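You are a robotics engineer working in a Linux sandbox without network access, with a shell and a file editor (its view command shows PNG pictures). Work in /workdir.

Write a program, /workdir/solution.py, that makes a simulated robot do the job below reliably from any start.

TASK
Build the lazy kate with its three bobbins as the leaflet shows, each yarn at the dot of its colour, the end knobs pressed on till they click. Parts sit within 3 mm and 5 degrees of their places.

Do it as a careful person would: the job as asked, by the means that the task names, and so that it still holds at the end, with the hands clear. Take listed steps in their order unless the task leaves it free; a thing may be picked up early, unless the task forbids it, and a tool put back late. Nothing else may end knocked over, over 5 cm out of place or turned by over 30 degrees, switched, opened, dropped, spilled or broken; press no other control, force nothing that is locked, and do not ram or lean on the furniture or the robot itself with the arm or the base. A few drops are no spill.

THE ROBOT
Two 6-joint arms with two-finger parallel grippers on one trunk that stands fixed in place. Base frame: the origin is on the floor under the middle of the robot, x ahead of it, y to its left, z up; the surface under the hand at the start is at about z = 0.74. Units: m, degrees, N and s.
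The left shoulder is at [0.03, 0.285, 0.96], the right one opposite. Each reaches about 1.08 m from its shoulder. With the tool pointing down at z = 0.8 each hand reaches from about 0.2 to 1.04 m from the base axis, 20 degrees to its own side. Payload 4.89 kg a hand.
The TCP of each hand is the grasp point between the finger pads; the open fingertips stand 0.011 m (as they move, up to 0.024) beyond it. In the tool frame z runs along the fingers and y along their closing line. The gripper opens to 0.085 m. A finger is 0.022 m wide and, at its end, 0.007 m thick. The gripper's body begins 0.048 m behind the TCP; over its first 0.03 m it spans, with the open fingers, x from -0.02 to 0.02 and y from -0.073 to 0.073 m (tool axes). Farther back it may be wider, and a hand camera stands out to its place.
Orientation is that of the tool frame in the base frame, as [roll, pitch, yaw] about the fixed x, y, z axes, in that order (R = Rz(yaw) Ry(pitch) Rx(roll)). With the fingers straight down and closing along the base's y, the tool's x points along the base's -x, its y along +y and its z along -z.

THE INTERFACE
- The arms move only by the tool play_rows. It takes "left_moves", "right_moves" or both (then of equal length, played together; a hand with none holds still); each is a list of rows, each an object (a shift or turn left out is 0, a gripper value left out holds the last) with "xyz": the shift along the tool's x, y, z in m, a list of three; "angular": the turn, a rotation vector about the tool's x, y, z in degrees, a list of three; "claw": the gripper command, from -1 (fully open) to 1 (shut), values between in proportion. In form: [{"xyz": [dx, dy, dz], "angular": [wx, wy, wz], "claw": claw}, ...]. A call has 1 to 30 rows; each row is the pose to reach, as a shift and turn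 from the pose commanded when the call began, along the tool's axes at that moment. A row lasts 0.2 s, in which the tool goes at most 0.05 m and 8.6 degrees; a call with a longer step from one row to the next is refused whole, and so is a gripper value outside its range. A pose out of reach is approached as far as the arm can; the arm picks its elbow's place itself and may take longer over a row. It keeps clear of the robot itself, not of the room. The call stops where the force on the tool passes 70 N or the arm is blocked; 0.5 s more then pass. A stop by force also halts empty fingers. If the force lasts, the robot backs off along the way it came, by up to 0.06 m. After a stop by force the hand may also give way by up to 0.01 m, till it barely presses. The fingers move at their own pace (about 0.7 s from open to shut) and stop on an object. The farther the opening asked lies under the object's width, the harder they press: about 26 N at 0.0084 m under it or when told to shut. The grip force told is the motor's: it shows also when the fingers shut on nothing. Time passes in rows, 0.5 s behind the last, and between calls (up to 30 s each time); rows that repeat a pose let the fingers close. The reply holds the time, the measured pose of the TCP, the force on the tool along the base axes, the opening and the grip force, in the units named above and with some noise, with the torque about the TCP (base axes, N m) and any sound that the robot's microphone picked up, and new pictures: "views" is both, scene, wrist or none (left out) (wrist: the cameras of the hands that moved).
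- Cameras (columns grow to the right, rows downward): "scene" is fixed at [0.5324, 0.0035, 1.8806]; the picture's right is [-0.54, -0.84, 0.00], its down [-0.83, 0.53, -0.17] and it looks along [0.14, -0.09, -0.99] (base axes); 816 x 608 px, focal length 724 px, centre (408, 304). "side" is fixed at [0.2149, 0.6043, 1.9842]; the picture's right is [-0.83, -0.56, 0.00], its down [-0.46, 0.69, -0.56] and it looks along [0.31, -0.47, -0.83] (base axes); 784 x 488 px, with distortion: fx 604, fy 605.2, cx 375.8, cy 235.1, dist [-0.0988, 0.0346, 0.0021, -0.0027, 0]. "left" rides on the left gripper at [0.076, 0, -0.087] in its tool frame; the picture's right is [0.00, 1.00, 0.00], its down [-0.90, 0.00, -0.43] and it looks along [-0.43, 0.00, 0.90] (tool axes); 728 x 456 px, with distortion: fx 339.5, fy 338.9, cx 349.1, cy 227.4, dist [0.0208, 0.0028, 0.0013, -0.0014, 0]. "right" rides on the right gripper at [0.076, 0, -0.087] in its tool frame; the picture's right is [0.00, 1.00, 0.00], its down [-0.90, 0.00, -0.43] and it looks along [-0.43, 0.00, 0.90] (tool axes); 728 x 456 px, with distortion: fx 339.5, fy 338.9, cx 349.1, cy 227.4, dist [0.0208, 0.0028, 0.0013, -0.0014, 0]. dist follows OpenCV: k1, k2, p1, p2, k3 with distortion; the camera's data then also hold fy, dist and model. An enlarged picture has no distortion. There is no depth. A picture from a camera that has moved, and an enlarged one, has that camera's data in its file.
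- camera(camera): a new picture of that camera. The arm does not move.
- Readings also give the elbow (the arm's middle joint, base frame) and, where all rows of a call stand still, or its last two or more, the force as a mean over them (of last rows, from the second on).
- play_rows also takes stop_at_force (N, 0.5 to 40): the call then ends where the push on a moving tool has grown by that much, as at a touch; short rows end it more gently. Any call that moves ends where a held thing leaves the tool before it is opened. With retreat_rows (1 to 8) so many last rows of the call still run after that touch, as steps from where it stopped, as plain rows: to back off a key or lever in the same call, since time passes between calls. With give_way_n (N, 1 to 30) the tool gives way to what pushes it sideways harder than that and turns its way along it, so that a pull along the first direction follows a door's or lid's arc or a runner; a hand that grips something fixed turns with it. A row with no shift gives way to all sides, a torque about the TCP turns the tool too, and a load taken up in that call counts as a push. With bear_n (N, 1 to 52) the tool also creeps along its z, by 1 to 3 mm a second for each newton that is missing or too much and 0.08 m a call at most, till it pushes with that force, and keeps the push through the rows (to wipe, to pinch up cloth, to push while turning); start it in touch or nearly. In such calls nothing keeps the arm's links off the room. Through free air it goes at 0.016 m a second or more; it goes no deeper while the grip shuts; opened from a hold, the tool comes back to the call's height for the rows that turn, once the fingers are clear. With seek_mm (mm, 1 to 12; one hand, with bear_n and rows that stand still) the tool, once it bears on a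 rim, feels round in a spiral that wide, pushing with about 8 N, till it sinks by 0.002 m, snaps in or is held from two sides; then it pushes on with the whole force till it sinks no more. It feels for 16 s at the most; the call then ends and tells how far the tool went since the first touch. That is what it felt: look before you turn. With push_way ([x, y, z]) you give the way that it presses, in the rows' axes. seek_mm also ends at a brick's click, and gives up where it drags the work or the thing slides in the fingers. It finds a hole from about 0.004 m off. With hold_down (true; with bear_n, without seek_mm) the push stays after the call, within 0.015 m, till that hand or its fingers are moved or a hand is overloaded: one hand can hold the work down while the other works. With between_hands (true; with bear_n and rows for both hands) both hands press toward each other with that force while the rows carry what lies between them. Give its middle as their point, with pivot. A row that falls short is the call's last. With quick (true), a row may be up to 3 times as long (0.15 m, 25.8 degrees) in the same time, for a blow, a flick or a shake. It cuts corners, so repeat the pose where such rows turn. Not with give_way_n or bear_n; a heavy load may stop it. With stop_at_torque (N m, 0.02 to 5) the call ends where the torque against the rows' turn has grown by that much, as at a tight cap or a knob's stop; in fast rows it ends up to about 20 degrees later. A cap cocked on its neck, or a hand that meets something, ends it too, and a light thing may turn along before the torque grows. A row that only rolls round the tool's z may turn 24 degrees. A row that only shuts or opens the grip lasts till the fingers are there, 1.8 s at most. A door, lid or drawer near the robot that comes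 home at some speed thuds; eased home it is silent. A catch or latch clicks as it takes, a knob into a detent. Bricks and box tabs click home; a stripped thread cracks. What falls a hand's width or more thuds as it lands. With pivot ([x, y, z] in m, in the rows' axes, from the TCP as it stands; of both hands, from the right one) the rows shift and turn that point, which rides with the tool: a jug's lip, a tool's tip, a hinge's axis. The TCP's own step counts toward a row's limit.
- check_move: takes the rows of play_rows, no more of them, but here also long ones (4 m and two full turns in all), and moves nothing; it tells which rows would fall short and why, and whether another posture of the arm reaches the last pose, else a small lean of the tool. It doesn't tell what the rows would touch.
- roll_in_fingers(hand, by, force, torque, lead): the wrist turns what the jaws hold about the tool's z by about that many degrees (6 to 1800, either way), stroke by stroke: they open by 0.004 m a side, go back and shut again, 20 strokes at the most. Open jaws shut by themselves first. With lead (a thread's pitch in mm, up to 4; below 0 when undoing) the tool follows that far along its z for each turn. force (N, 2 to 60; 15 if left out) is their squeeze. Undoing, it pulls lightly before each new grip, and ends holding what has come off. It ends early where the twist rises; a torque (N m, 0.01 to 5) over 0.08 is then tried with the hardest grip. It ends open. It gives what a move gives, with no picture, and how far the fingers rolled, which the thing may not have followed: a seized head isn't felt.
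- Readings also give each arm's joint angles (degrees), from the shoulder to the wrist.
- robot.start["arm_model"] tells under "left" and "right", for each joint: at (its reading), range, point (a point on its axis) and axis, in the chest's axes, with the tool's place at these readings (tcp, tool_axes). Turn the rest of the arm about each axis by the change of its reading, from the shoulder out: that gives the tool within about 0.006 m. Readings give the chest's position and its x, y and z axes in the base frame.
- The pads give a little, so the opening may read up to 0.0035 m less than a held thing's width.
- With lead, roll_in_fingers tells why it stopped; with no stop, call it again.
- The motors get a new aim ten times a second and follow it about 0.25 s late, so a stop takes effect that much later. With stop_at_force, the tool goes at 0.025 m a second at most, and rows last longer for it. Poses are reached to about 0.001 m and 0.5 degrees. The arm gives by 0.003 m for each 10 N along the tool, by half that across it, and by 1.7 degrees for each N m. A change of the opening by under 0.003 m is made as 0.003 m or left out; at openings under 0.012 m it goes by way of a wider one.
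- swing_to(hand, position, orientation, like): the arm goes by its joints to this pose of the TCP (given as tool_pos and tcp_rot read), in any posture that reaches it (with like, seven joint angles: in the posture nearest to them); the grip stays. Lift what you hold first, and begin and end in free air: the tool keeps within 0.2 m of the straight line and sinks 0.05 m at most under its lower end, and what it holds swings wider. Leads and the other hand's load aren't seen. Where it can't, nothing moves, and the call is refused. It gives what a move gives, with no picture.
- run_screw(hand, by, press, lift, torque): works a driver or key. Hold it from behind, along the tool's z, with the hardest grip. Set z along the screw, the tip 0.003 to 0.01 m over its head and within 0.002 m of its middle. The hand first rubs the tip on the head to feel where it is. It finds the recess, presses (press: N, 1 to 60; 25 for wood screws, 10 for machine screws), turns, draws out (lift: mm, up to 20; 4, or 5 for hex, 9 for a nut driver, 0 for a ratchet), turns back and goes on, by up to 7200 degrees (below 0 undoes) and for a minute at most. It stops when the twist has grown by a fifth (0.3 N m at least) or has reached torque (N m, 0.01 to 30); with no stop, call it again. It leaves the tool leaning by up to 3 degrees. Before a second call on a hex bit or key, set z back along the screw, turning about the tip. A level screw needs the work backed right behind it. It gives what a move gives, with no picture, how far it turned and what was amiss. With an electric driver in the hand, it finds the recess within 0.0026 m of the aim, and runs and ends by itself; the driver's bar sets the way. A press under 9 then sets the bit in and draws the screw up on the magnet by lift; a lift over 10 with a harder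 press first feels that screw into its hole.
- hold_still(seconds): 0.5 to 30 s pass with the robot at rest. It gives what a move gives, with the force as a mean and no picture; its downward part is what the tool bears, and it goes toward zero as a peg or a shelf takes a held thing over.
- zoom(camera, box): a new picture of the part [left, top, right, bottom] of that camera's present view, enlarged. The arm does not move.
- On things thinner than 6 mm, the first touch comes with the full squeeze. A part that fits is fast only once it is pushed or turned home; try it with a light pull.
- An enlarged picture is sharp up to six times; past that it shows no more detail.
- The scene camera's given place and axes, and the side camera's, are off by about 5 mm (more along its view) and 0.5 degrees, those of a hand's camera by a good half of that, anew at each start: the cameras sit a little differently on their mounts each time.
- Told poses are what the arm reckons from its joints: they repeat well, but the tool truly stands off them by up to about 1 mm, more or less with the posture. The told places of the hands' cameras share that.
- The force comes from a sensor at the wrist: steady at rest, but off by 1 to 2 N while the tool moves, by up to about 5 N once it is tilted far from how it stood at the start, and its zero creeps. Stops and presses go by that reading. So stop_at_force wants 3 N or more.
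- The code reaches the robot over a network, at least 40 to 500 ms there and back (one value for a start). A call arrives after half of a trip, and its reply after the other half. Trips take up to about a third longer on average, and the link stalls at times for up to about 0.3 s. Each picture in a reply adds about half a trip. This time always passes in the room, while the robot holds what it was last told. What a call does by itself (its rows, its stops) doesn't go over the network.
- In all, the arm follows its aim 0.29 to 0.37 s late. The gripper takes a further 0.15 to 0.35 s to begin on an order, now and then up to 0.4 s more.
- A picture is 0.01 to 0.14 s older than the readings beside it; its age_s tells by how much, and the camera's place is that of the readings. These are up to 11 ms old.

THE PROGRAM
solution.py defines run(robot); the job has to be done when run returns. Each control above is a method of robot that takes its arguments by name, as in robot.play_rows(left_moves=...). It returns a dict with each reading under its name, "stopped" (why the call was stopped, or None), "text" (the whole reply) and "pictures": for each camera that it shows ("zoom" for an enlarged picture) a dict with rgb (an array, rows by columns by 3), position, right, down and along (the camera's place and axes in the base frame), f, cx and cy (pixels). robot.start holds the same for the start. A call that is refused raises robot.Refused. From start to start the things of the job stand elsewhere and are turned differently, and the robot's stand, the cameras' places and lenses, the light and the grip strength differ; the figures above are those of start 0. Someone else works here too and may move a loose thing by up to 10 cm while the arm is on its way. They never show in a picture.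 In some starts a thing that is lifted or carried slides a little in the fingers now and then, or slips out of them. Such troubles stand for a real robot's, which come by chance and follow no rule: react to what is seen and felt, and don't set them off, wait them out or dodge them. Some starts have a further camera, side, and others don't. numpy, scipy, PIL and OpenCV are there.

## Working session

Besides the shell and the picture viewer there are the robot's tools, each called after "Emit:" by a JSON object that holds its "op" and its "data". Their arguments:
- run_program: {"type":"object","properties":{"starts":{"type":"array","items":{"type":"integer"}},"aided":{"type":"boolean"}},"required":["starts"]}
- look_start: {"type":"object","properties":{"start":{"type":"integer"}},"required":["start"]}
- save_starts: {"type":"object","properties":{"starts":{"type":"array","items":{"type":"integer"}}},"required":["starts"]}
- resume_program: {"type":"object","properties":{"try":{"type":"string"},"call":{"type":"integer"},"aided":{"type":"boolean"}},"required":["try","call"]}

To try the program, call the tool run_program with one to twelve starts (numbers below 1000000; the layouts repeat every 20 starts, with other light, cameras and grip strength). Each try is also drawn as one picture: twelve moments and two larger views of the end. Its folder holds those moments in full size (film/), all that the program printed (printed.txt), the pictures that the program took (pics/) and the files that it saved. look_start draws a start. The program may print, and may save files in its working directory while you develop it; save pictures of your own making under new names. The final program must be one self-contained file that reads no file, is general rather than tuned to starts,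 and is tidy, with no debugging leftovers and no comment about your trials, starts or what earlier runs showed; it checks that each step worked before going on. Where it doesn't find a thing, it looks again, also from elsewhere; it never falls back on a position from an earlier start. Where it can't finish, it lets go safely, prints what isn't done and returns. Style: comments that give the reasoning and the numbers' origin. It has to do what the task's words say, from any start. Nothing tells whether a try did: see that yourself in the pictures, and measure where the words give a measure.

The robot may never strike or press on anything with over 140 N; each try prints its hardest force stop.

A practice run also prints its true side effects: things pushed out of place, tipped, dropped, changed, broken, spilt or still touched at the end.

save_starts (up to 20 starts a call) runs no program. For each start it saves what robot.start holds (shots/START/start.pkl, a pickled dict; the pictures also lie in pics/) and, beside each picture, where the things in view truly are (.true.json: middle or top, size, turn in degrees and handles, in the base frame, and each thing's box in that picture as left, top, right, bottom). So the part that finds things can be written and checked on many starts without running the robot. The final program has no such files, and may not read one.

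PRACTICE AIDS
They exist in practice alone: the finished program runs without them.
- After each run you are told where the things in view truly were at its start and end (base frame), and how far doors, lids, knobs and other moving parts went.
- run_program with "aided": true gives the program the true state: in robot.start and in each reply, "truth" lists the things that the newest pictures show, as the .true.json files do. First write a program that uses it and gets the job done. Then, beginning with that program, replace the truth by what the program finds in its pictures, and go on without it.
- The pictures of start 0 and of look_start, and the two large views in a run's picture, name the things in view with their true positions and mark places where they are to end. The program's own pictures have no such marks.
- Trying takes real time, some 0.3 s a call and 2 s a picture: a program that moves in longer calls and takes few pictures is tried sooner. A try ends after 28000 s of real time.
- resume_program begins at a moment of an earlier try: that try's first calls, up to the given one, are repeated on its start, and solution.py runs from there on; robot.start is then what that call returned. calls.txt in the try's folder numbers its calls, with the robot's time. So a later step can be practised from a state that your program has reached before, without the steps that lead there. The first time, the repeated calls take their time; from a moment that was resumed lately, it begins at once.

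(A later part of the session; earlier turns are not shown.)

View /workdir/m.png

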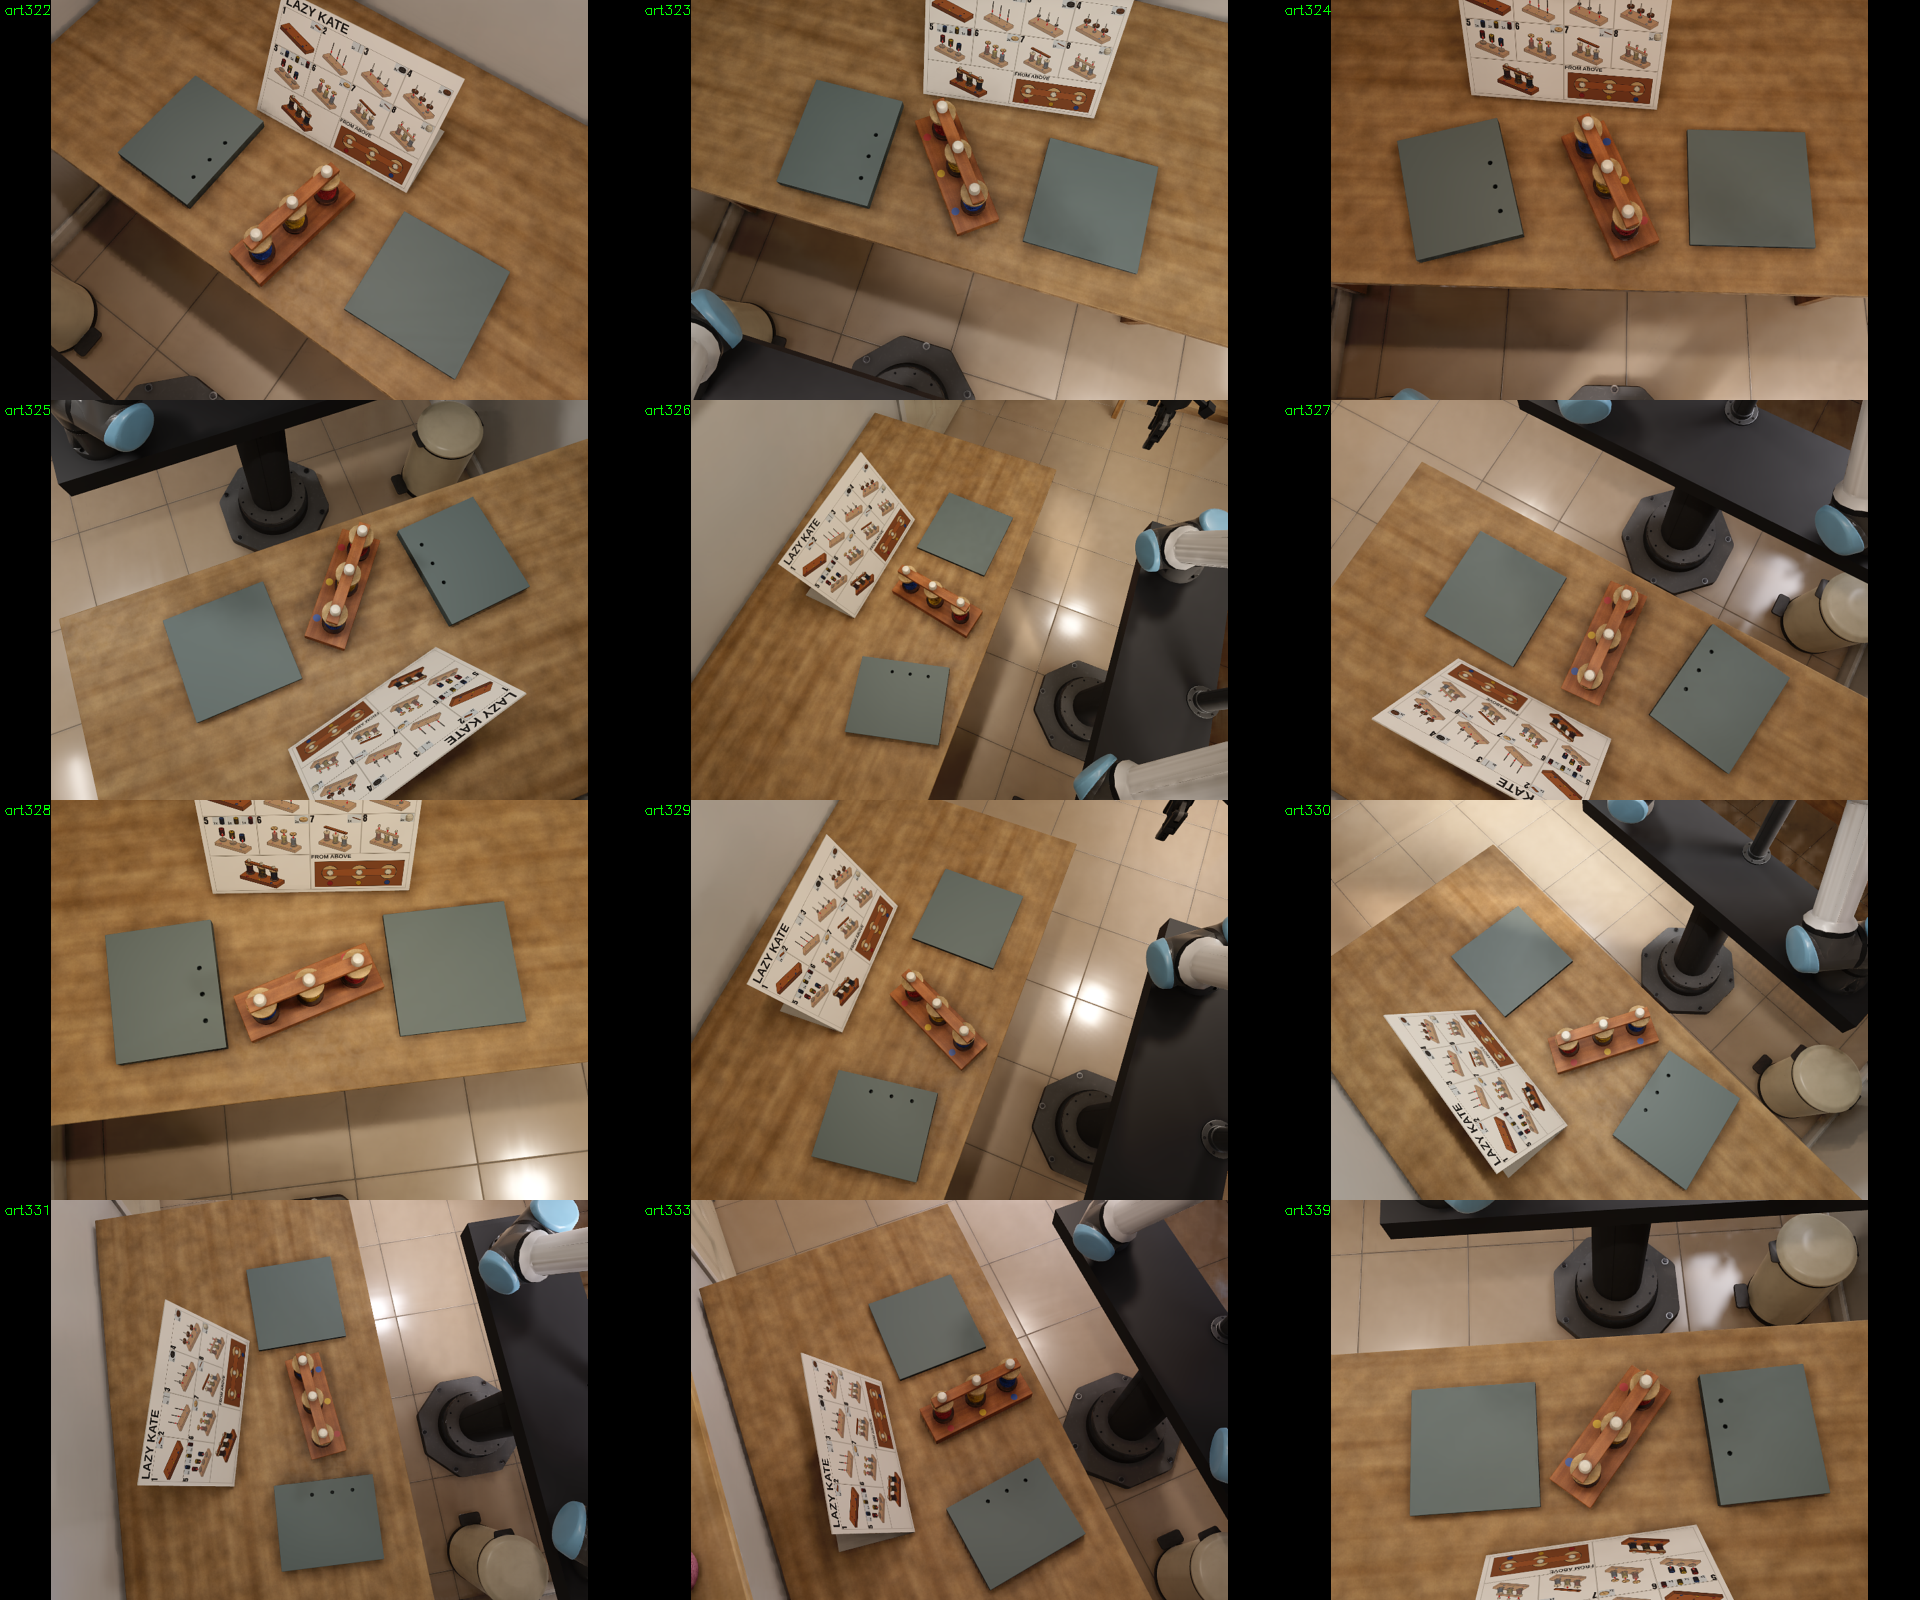

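```bash
cd /workdir && ls runs/048_start322/pics/*.png | sed 's/.*\///' | tr '\n' ' ' | tail -c 1100; echo; head -3 runs/048_start322/calls.txt; sed -n 255,275p runs/048_start322/calls.txt; cat src/d_survey.py | sed -n 120,345p
```

```text
 175_zoom.png 180_zoom.png 181_zoom.png 186_zoom.png 189_zoom.png 193_zoom.png 198_zoom.png 199_zoom.png 204_zoom.png 207_zoom.png 210_zoom.png 216_zoom.png 217_zoom.png 221_zoom.png 224_zoom.png 228_zoom.png 233_zoom.png 234_zoom.png 239_zoom.png 242_zoom.png 245_zoom.png 251_zoom.png 252_zoom.png 256_zoom.png 259_zoom.png 263_zoom.png 268_zoom.png 269_zoom.png 274_zoom.png 277_zoom.png 280_zoom.png 286_zoom.png 287_zoom.png 291_zoom.png 294_zoom.png 297_zoom.png 303_zoom.png 304_zoom.png 308_zoom.png 313_zoom.png 315_zoom.png 318_zoom.png 326_scene.png 329_zoom.png 331_zoom.png 334_zoom.png 342_scene.png 344_zoom.png 348_zoom.png 350_zoom.png 353_zoom.png 361_scene.png 363_left.png 365_left.png 367_left.png 369_left.png 372_right.png 374_right.png 376_right.png 378_right.png 383_zoom.png 385_zoom.png 388_zoom.png 394_zoom.png 395_zoom.png 396_zoom.png 398_zoom.png 399_zoom.png 412_zoom.png 415_zoom.png 418_zoom.png 423_zoom.png 424_zoom.png 433_zoom.png 439_zoom.png 442_zoom.png 447_zoom.png 448_zoom.png 454_zoom.png 460_zoom.png 463_zoom.png 468_zoom.png 469_zoom.png 473_zoom.png 
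1 3.1 s play_rows
2 6.1 s play_rows
3 6.5 s camera
255 521.7 s zoom
256 522.5 s check_move
257 524.3 s play_rows
258 526.7 s play_rows
259 531.1 s play_rows
260 531.5 s zoom
261 532.4 s zoom
262 534.4 s play_rows
263 540.0 s play_rows
264 542.8 s play_rows
265 543.2 s zoom
266 547.7 s play_rows
267 548.2 s check_move
268 551.6 s play_rows
269 552.0 s zoom
270 553.8 s play_rows
271 554.1 s zoom
272 570.4 s check_move
273 572.6 s play_rows
274 573.2 s zoom
275 579.4 s check_move
        near = np.argmin(np.roll(hull, -1, axis=0)[:, 1] - hull[:, 1])      # the hull runs anticlockwise
        left, right = [self.view.at_height(np.r_[hull[i % len(hull)], patch[0, 2]], level) for i in (near, near + 1)]
        R = turn(UP, heading(right - left)) @ turn([1, 0, 0], LEAFLET_LEAN)
        return Thing("leaflet", Pose((left + right) / 2 + R[:, 1] * LEAFLET.half[1], R))


def resting(shape, R, point, floor):
    """The pose of orientation R that has the shape's middle over point and its lowest part on floor."""
    if isinstance(shape, Board):
        drop = abs(R[2]) @ shape.half
    else:
        drop = abs(R[2, 2]) * shape.half[2] + np.hypot(*R[2, :2]) * shape.radius
    return Pose(np.r_[point[:2], floor + drop] - R @ shape.middle, R)


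def lying(yaw):
    """On its side, with its top toward yaw."""
    return turn(UP, yaw) @ turn([0, 1, 0], 90)


def distinct(things, least):
    """Those of the things that score more than least and do not overlap a better one, the best first."""
    kept = []
    for thing in sorted(things, key=lambda thing: -thing.score):
        if thing.score > least and all(other.distance(thing.middle) > 10 * MM for other in kept):
            kept.append(thing)
    return kept


class Table:
    """What is known to stand where."""

    def __init__(self):
        self.level = TABLE_LEVEL
        self.base = None
        self.leaflet = None
        self.trays = []
        self.loose = []
        self.visited = []       # the loose things that a hand has gone to in vain
        self.built = {}         # (name, place): pose in the base's axes

    def kate(self):
        """The base, and what is built on it."""
        return [Thing("base", self.base)] + [Thing(name, self.base * pose) for (name, _), pose in self.built.items()]

    def boards(self):
        """What a part may lie on, other than the table."""
        return self.trays + ([Thing("base", self.base)] if self.base else [])

    def things(self):
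        leaflet = [self.leaflet] if self.leaflet else []
        return self.kate() + self.trays + self.loose + [Thing("table", Pose(self.level * UP))] + leaflet

    def floors(self, point, doubt):
        """The levels on which a thing that is within doubt of point may rest."""
        levels, on_table = [], True
        for board in self.boards():
            gap = outside(abs(board.pose.inverse()(point) - board.shape.middle)[:2] - board.shape.half[:2])
            levels += [self.level + board.shape.height] * int(gap < doubt)
            on_table &= gap > -doubt
        return levels + [self.level] * int(on_table)

    def missing(self, name):
        """How many such parts are still to be built in."""
        return (1 if name == "bar" or name.endswith("core") else 3) - sum(built == name for built, _ in self.built)

    def lacks(self, name, least):
        """Whether fewer such parts are seen, with more than this score, than are still to be built in."""
        return sum(thing.name == name and thing.score > least for thing in self.loose) < self.missing(name)

    def add(self, thing, place):
        """Count a part as built in."""
        self.built[thing.name, place] = self.base.inverse() * thing.pose
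        self.loose = [other for other in self.loose if self.missing(other.name) and thing.distance(other.middle) > 0]

    def visit(self, name):
        """Take the likeliest such part off the list. Each visit in vain halves a place's chance.

        One that has fallen on the base goes first, before the next parts shut it in."""
        def chance(thing):
            visits = sum(old.name == name and old.distance(thing.middle) < 5 * MM for old in self.visited)
            return thing.score / 2 ** visits * (3 if self.floors(thing.middle, 0) == [self.level + BASE.height] else 1)

        thing = max([thing for thing in self.loose if thing.name == name], key=chance, default=None)
        if thing:
            self.loose.remove(thing)
            self.visited.append(thing)
        return thing and thing.top_up()

    def find(self, chart, name, count, least=PLAUSIBLE):
        """The best count patches of this thing's colour whose edges fit its shape too."""
        view, shape, found = chart.view, SHAPES[name], []
        for point, yaw, _ in chart.peaks(name, count + 2):
            if isinstance(shape, Board):
                halves = (0, 180) if shape is BASE else (0,)        # only the base has a front
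                turns = [turn(UP, yaw + by + half) for by in (-3, -1.5, 0, 1.5, 3) for half in halves]
                turns += [R @ turn([1, 0, 0], 90) for R in turns if shape is BAR]
            else:
                turns = [np.eye(3)] + [lying(yaw) for yaw in range(0, 180, 12) if shape is CORE]
            loose = shape not in (BASE, THICK_TRAY, THIN_TRAY)
            guesses = []
            for R, floor in itertools.product(turns, self.floors(point, 40 * MM) if loose else [self.level]):
                middle = view.at_height(point, resting(shape, R, point, floor)(shape.middle)[2])
                guess = chart.overlay(Thing(name, resting(shape, R, middle, floor)), 8)
                guess.score -= 0.2 * (loose and floor not in self.floors(guess.middle, 2 * MM))
                guesses.append(guess)
            fill = max(guess.score for guess in guesses)
            step = max(MM, view.pixel_size(point))
            likely = [guess.pose for guess in guesses if guess.score > fill - 0.06]
            pose, score = search([view], shape, likely, grid(5 * MM, step), step)
            pose = refine([view], shape, pose, [2 * MM, 2 * MM, 0, 0, 0, 4], (2, 1.5, 1.5))
            found.append(Thing(name, pose, score * fill))
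        return distinct(found, least)[:count]

    def find_rods(self, chart):
        """Lying rods show as streaks. Standing, they have no colour of their own, so the tray's sockets say where to
        look. The tray looks alike when turned half round: the edges seen at the sockets say on which side first."""
        view, shape, rods = chart.view, rod_top(ROD.height - SOCKET_DEPTH), []
        for point, yaw, score in chart.peaks("rod", self.missing("rod")):
            floor = max(self.floors(point, 0), default=self.level)
            if score > 0.3:
                middle = view.at_height(point, floor + ROD.radius)
                rods.append(Thing("rod", resting(ROD, lying(yaw), middle, floor), score))
        if len(rods) == self.missing("rod"):
            return rods
        for tray, half in itertools.product([tray for tray in self.trays if tray.shape is THICK_TRAY], (0, 180)):
            poses = [Pose(socket + UP * shape.height) for socket in (tray.pose * Pose(R=turn(UP, half)))(SOCKETS)]
            step = view.pixel_size(poses[0].p) / 2
            scores = [search([view], shape, [pose], grid(3 * MM, step), step)[1] for pose in poses]
            rods += [Thing("rod", pose, (2 * score + max(scores)) / 3) for pose, score in zip(poses, scores)]
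        return rods

    def find_fallen(self, chart, before, name):
        """A fallen disc may end shaded and foreshortened, but it has changed the picture since before."""
        view, shape, found = chart.view.change_since(before), SHAPES[name], []
        # The grain changes a picture by up to 15 %. Where it is bare now, a part has only been taken away.
        change = np.linalg.norm(np.log(view.sample(view.blurred(0.7), chart.pixels) / GREY), axis=-1)
        covered = chart.seen - chart.chance["table"] - chart.chance["teal"]
        chart.chance["new"] = np.clip(change / 0.15 - 1, 0, 1) * covered
        for thing in self.kate()[1:] + self.loose:
            chart.erase(thing, 1, ["new"])
        for point, _, fill in chart.peaks(name, 3, "new"):
            floor = max(self.floors(point, 0), default=self.level)
            pose = resting(shape, np.eye(3), view.at_height(point, floor + shape.height), floor)
            found.append(Thing(name, pose, 0.6 * fill))

        # Leaning on a board's side, it may be lost in the bobbins' shadows. So its outline is sought along all sides.
        for board, side, tilt in itertools.product(self.boards(), range(4), np.radians(range(35, 90, 5))):
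            # Its rim stands on the table, and its underside or its upper rim touches the board.
            rim = min(board.shape.height / np.tan(tilt), shape.width * np.cos(tilt))
            out = rim - shape.radius * np.cos(tilt) + shape.height / 2 * np.sin(tilt)
            if out > 0:     # or it would tip onto the board
                frame = board.pose * Pose(board.shape.middle, turn(UP, 90 * side))
                across, along = np.roll(board.shape.half[:2], side)
                R = frame.R @ turn([0, 1, 0], np.degrees(tilt))
                pose = resting(shape, R, frame([across + out, 0, 0]), self.level)
                step = view.pixel_size(pose.p)
                shifts = grid([2 * step, along], step, frame.R.T[:2])
                found.append(Thing(name, *search([view], shape, [pose], shifts, step)))
        return distinct(found, 0.27)[:self.missing(name)]       # shadows and taken parts score up to 0.25

    def find_base(self, chart):
        """Take the chart's word for the base where that is unknown or no longer fits its known place."""
        step = chart.view.pixel_size(CELLS[150, 280])

        def score(pose):
            return search([chart.view], BASE, [pose], grid(4 * MM, step), step)[1]

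        for found in self.find(chart, "base", 1, 0 if self.built else PLAUSIBLE):   # bobbins cover much of its colour
            if self.base is None:
                self.base = found.pose
            moved = np.linalg.norm(found.middle - self.base(BASE.middle)) > 8 * MM
            if moved and score(found.pose) > score(self.base):
                R = found.pose.R @ turn(UP, 0 if found.pose.R[:, 0] @ self.base.R[:, 0] > 0 else 180)
                self.base = resting(BASE, R, found.middle, self.level)

    def free_spots(self, near):
        """Points between the trays and the base, where there is surely table, the nearest first."""
        outline = cv2.convexHull(np.concatenate([board.hull[:, :2] for board in self.boards()]).astype(np.float32))
        spots = [spot for spot in CELLS[::8, ::8].reshape(-1, 3)
                 if cv2.pointPolygonTest(outline, tuple(spot[:2]), True) > 35 * MM]
        return sorted(spots, key=lambda spot: np.linalg.norm(spot[:2] - near))

    def open_way(self, thing, yaws):
        """The level direction, of those with these headings, in which the thing gets best clear of its neighbours."""
        others = [other for other in self.things() if other.hull[:, 2].max() > thing.middle[2]]

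        def gap(shift):
            return min([other.distance(thing.hull + shift).min() for other in others] + [30 * MM])

        def room(way):
            inward = way @ unit(self.base.p - thing.middle)     # all else alike, away from the table's edges
            return sum(gap(way * far * MM) for far in (15, 30, 50)) + MM * inward

        return max((turn(UP, yaw)[:, 0] for yaw in yaws), key=room)

    def survey(self, chart):
        """Replace what is known by what the chart shows, as far as it sees."""
        def out_of_sight(things):
            return [thing for thing in things if not chart.view.contains(chart.view.project(thing.middle), 20)]

        self.trays, self.loose = out_of_sight(self.trays), out_of_sight(self.loose)
        self.leaflet = chart.leaflet(self.level) or self.leaflet
        self.supplement(chart, PARTS)

    def supplement(self, chart, names):
        """Add the trays and the named parts, where the chart shows one that is not yet known."""
        self.leaflet = self.leaflet or chart.leaflet(self.level)
        if self.leaflet:
            chart.erase(self.leaflet, 4)
        for name in ("thick tray", "thin tray"):
            if all(tray.name != name for tray in self.trays):
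                self.trays += self.find(chart, name, 1)
        base, *built = self.kate()
        chart.erase(base, colours=["cherry"])
        for thing in built:
            chart.erase(thing)
        for name in filter(self.missing, names):
            self.note(self.find_rods(chart) if name == "rod" else self.find(chart, name, self.missing(name)))

    def note(self, found):
        """List those of the found parts that are not listed yet."""
        def listed(thing):
            return any(other.name == thing.name and other.distance(thing.middle) <= 10 * MM for other in self.loose)

        self.loose += [thing for thing in found if not listed(thing)]
```

```bash
cd /workdir && P=runs/048_start322/pics; python mont.py m.png 3 0.8 $P/313_zoom.png $P/315_zoom.png $P/318_zoom.png $P/326_scene.png $P/329_zoom.png $P/331_zoom.png $P/334_zoom.png $P/383_zoom.png $P/385_zoom.png; cat $P/313_zoom.json | head -c 900; cat src/c_view.py
```

```text
{"position": [0.6104, 0.3879, 1.04], "right": [0.0269, 0.9997, 0.0039], "down": [0.9007, -0.0259, 0.4335], "along": [0.4335, -0.0081, -0.9012], "f": 499.9, "cx": 358.4, "cy": 332.8, "age_s": 0.041}

# ------------------------------------------------------------------ seeing

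DARK = 25               # added to a picture, so that grain in the dark is no large relative change
GREY = 125              # stands for "no change" where two pictures are compared
EDGE_STEP = 0.08        # a relative change of colour well above the grain: about 5 % in each channel
FINE_PIXEL = 0.22 * MM  # with pixels under this, both edges of a 0.8 mm chamfer show apart


class View:
    """A picture with its camera. mount corrects the told camera pose."""

    def __init__(self, picture, mount=Pose()):
        self.rgb = np.ascontiguousarray(picture["rgb"], np.float32)
        axes = np.array([picture["right"], picture["down"], picture["along"]], float).T
        self.told = Pose(picture["position"], Rotation.from_matrix(axes).as_matrix())
        self.camera = self.told * mount
        self.focal = np.array([picture["f"], picture.get("fy", picture["f"])], float)
        self.centre = np.array([picture["cx"], picture["cy"]], float) - 0.5     # told from the first pixel's corner
        self.dist = picture.get("dist")
        self.size = np.array(self.rgb.shape[1::-1])
        self.blockers = []      # (shape, pose) of what may hide the thing looked at
        self._blurred = {}

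    def project(self, points, camera=None):
        """The points' pixels, by OpenCV's lens model."""
        camera = camera or self.camera
        q = (np.asarray(points, float) - camera.p) @ camera.R
        depth = np.maximum(q[..., 2], 1e-3)
        x, y = np.clip(q[..., 0] / depth, -2, 2), np.clip(q[..., 1] / depth, -2, 2)
        if self.dist is not None:
            k1, k2, p1, p2, k3 = self.dist
            r = x * x + y * y
            gain = 1 + r * (k1 + r * (k2 + r * k3))
            x, y = x * gain + 2 * p1 * x * y + p2 * (r + 2 * x * x), y * gain + p1 * (r + 2 * y * y) + 2 * p2 * x * y
        return np.stack([x, y], -1) * self.focal + self.centre

    def contains(self, pixels, margin=3):
        return np.all((pixels >= margin) & (pixels <= self.size - 1 - margin), axis=-1)

    def pixel_size(self, point):
        """How wide a pixel is (m) at the point's depth."""
        return float((point - self.camera.p) @ self.camera.axis / self.focal[0])

    def at_height(self, point, z):
        """Where the line of sight through point (or each of several) meets the level z."""
        ray = point - self.camera.p
        return self.camera.p + ray * (z - self.camera.p[2]) / ray[..., 2:]

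    def hidden(self, points, blockers=None):
        """Whether a blocker (taken as its enclosing box) lies between the camera and each point."""
        hidden = np.zeros(points.shape[:-1], bool)
        for shape, pose in self.blockers if blockers is None else blockers:
            back = pose.inverse()
            eye = back(self.camera.p) - shape.middle
            rays = back(points) - shape.middle - eye + 1e-12
            a, b = (-shape.half - eye) / rays, (shape.half - eye) / rays
            enter, leave = np.minimum(a, b).max(-1), np.maximum(a, b).min(-1)
            hidden |= (enter < leave) & (enter < 1) & (leave > 0)
        return hidden

    def change_since(self, before):
        """The picture divided by an earlier one from the same place, so that only what has changed has edges."""
        change = copy.copy(self)
        change.rgb, change._blurred = GREY * (self.rgb + DARK) / (before.rgb + DARK) - DARK, {}
        return change

    def blurred(self, sigma):
        if sigma not in self._blurred:
            self._blurred = {sigma: cv2.GaussianBlur(self.rgb, (0, 0), sigma) + DARK}       # only the last is kept
        return self._blurred[sigma]

    @staticmethod
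    def sample(image, pixels):
        """The image's values between its pixels. remap takes only short rows, so the list is folded."""
        flat = np.asarray(pixels, np.float32).reshape(-1, 2)
        padded = np.pad(flat, ((0, -len(flat) % 1024), (0, 0))).reshape(-1, 1024, 2)
        values = cv2.remap(image, padded, None, cv2.INTER_LINEAR, borderMode=cv2.BORDER_REPLICATE)
        return values.reshape(-1, *image.shape[2:])[:len(flat)].reshape(*pixels.shape[:-1], *image.shape[2:])

    def edges_of(self, shape, pose):
        """The shape's visible edge points (own axes), their pixels and their normals in the picture."""
        points, tangents = shape.outline(pose.inverse()(self.camera.p), self.pixel_size(pose.p) < FINE_PIXEL)
        pixels = self.project(pose(points))
        along = unit(self.project(pose(points + tangents * 1e-4)) - pixels)
        keep = self.contains(pixels) & ~self.hidden(pose(points))
        return points[keep], pixels[keep], along[keep][:, ::-1] * [1, -1]

    def scores(self, shape, pose, shifts, sigma):
        """How well the picture's edges follow the outline (0 to 1), for each shift of the pose."""
        points, _, normals = self.edges_of(shape, pose)
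        if len(points) < 8:
            return np.zeros(len(shifts))
        thin = slice(None, None, 1 + len(points) // 160)       # more points cost time and tell no more
        points, normals = points[thin], normals[thin]
        image, scores = self.blurred(sigma), []

        def contrast(pixels, way):
            return np.linalg.norm(np.log(self.sample(image, pixels + way) / self.sample(image, pixels - way)), axis=-1)

        for first in range(0, len(shifts), 256):        # in batches, to keep the arrays small
            pixels = self.project(pose(points) + shifts[first:first + 256, None])
            across, along = contrast(pixels, sigma * normals), contrast(pixels, sigma * normals[:, ::-1] * [1, -1])
            # Texture and crossing edges change the picture along the outline too, and so earn nothing.
            scores.append(np.mean((across - along) / (across + along + EDGE_STEP) * self.contains(pixels), axis=1))
        return np.concatenate(scores)

    def match(self, shape, pose, reach, sigma):
        """For each outline point the nearest clear edge within reach pixels across it, with a weight."""
        points, pixels, normals = self.edges_of(shape, pose)
        if len(points) == 0:
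            return points, pixels, normals, np.zeros(0)
        offsets = np.arange(-reach - 1.5, reach + 1.6, 0.5)
        line = pixels[:, None] + offsets[:, None] * normals[:, None]
        side = normals[:, None, ::-1] * [1, -1]
        profile = sum(self.sample(self.blurred(sigma), line + side * k * sigma) for k in (-1.5, 0, 1.5)) / 3
        profile /= profile.mean(axis=1, keepdims=True)      # an edge counts alike in light and shade
        slope = np.linalg.norm(profile[:, 4:] - profile[:, :-4], axis=-1) * sigma
        left, middle, right = slope[:, :-2], slope[:, 1:-1], slope[:, 2:]
        offsets = offsets[3:-3]
        clear = (middle >= left) & (middle > right)
        strength = clear * middle ** 2 / (middle ** 2 + EDGE_STEP ** 2)
        best = np.arange(len(points)), np.argmax(strength * np.exp(-(offsets / reach) ** 2), axis=1)
        # A parabola through three slopes places the edge between the samples.
        fine = 0.25 * (left[best] - right[best]) / np.minimum(left[best] - 2 * middle[best] + right[best], -1e-9)
        found = offsets[best[1]] + np.clip(fine, -0.5, 0.5)
        return points, pixels + found[:, None] * normals, normals, strength[best]


def grid(span, step, axes=((1, 0, 0), (0, 1, 0))):
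    """All shifts up to span (one for all, or one for each axis) along the axes."""
    ticks = [np.arange(-int(s / step), int(s / step) + 1) * step for s in np.broadcast_to(span, len(axes))]
    return np.stack(np.meshgrid(*ticks), -1).reshape(-1, len(axes)) @ np.array(axes, float)


def search(views, shape, poses, shifts, step):
    """The best of the poses under the best of the shifts, which lie step apart; and its score.

    The pictures are blurred by a good half of a step, so that no edge slips between two shifts."""
    best = None
    for pose in poses:
        score = np.mean([view.scores(shape, pose, shifts, round(max(0.7, 0.6 * step / view.pixel_size(pose.p)), 1))
                         for view in views], axis=0)
        if best is None or score.max() > best[1]:
            best = pose.shifted(shifts[score.argmax()]), float(score.max())
    return best


def misfit(view, matches, pose, camera=None):
    """How far (pixels) each outline point lies across from the edge that it was matched to."""
    points, pixels, normals, _ = matches
    return np.sum((view.project(pose(points), camera) - pixels) * normals, axis=1)


def refine(views, shape, prior, doubt, reaches):
    """The pose that fits the outline to the edges, which are sought within each of the reaches (pixels) in turn.

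    doubt: how far (3 x m, 3 x degrees) the prior pose may be off."""
    pose, doubt = prior, np.array(doubt, float) * np.repeat([1, np.radians(1)], 3) + 1e-7
    for reach in reaches:
        matches = [view.match(shape, pose, reach, max(0.7, reach / 4)) for view in views]
        clear = np.concatenate([m[3] for m in matches])
        if len(clear) < 8:
            break

        def errors(trial):
            return np.concatenate([misfit(view, m, trial) for view, m in zip(views, matches)])

        for _ in range(3):
            error = errors(pose)
            slopes = np.stack([(errors(pose.nudged(d * 1e-5)) - error) / 1e-5 for d in np.eye(6)], 1) * doubt
            # Neighbouring points err together, so each counts as if it were good to 2 pixels only.
            weight = clear / (1 + (3 * error / reach) ** 2) / 2 ** 2
            off = prior.offset_to(pose) / doubt
            step = np.linalg.solve(slopes.T * weight @ slopes + np.eye(6), slopes.T @ (weight * error) + off)
            pose = pose.nudged(-doubt * step)
    return pose


def agreement(views, shape, pose):
    """The outline's score in the view that bears it out least, on a scale (0.25 mm) that is alike for all fits."""
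    sigmas = [round(max(0.8, 0.25 * MM / view.pixel_size(pose.p)), 1) for view in views]
    return float(min(view.scores(shape, pose, np.zeros((1, 3)), sigma)[0] for view, sigma in zip(views, sigmas)))


def fit(views, shape, poses, shifts, step, doubt):
    """Search, then refine. Returns the pose and its agreement with the pictures."""
    pose, _ = search(views, shape, poses, shifts, step)
    reach = max(3, 1.2 * step / min(view.pixel_size(pose.p) for view in views))
    pose = refine(views, shape, pose, doubt, np.geomspace(reach, 1.5, 5).round(1))
    return pose, agreement(views, shape, pose)


def tint_of(rgb):
    """Log red/green, log blue/green and log brightness."""
    log = np.log(rgb + 6)       # lifted, so that grain in the dark is no colour
    return np.stack([log[..., 0] - log[..., 1], log[..., 2] - log[..., 1], log.mean(-1)], -1)


def streak(view, rod):
    """A lying rod's two ends, seen on the level of its guessed middle, and how thick each of them looks.

    Its flanks mirror the ground, so it has no outline to fit. But its back differs from what lies 6 mm to either
    side. The picture is sampled in strips along the rod, 1 mm a row and 0.5 mm a column."""
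    lengthwise, sideways, best = np.arange(-115, 116) * MM, np.arange(-60, 61) * MM / 2, None
    for by in np.arange(-9, 9.1, 0.5):
        along, across, _ = turn(UP, heading(rod.pose.axis) + by).T
        points = rod.middle + lengthwise[:, None, None] * along + sideways[:, None] * across
        strip = tint_of(view.sample(view.blurred(1), view.project(points))) * [1, 1, 0.4]      # shade counts less
        ridge = np.maximum(0, np.sum((strip[:, 12:-12] - strip[:, :-24]) * (strip[:, 12:-12] - strip[:, 24:]), axis=-1))
        # The rod is the run along which a narrow band gains the most over a middling value.
        gain = np.cumsum(cv2.blur(ridge / (ridge + EDGE_STEP ** 2), (7, 1)) - 0.4, axis=0)
        run = gain - np.minimum.accumulate(gain)
        if best is None or run.max() > best[0]:
            last, column = np.unravel_index(run.argmax(), run.shape)
            first = gain[:last + 1, column].argmin()
            best = run.max(), points[[first, last], column + 12], strip[first:last, column:column + 25]
    _, ends, strip = best
    if len(strip) < 100:        # two thirds of a rod
        raise Setback("the rod is not where it was")

    def thickness(rows):
        """Across the thin end, the shaft's pattern shows at three quarters of its width."""
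        end, shaft, ticks = np.median(rows[10:22], axis=0), np.median(rows[30:42], axis=0), np.arange(-12, 13)

        def mismatch(scale, shift):
            scaled = [np.interp(ticks / scale + shift, ticks, channel) for channel in shaft.T]
            return np.sum(np.diff(end.T - scaled) ** 2)

        thin, thick = [min(mismatch(scale, shift) for shift in np.arange(-1.5, 1.6, 0.25)) for scale in (0.75, 1)]
        return np.log(thin / thick)

    return ends, [thickness(strip), thickness(strip[::-1])]
```

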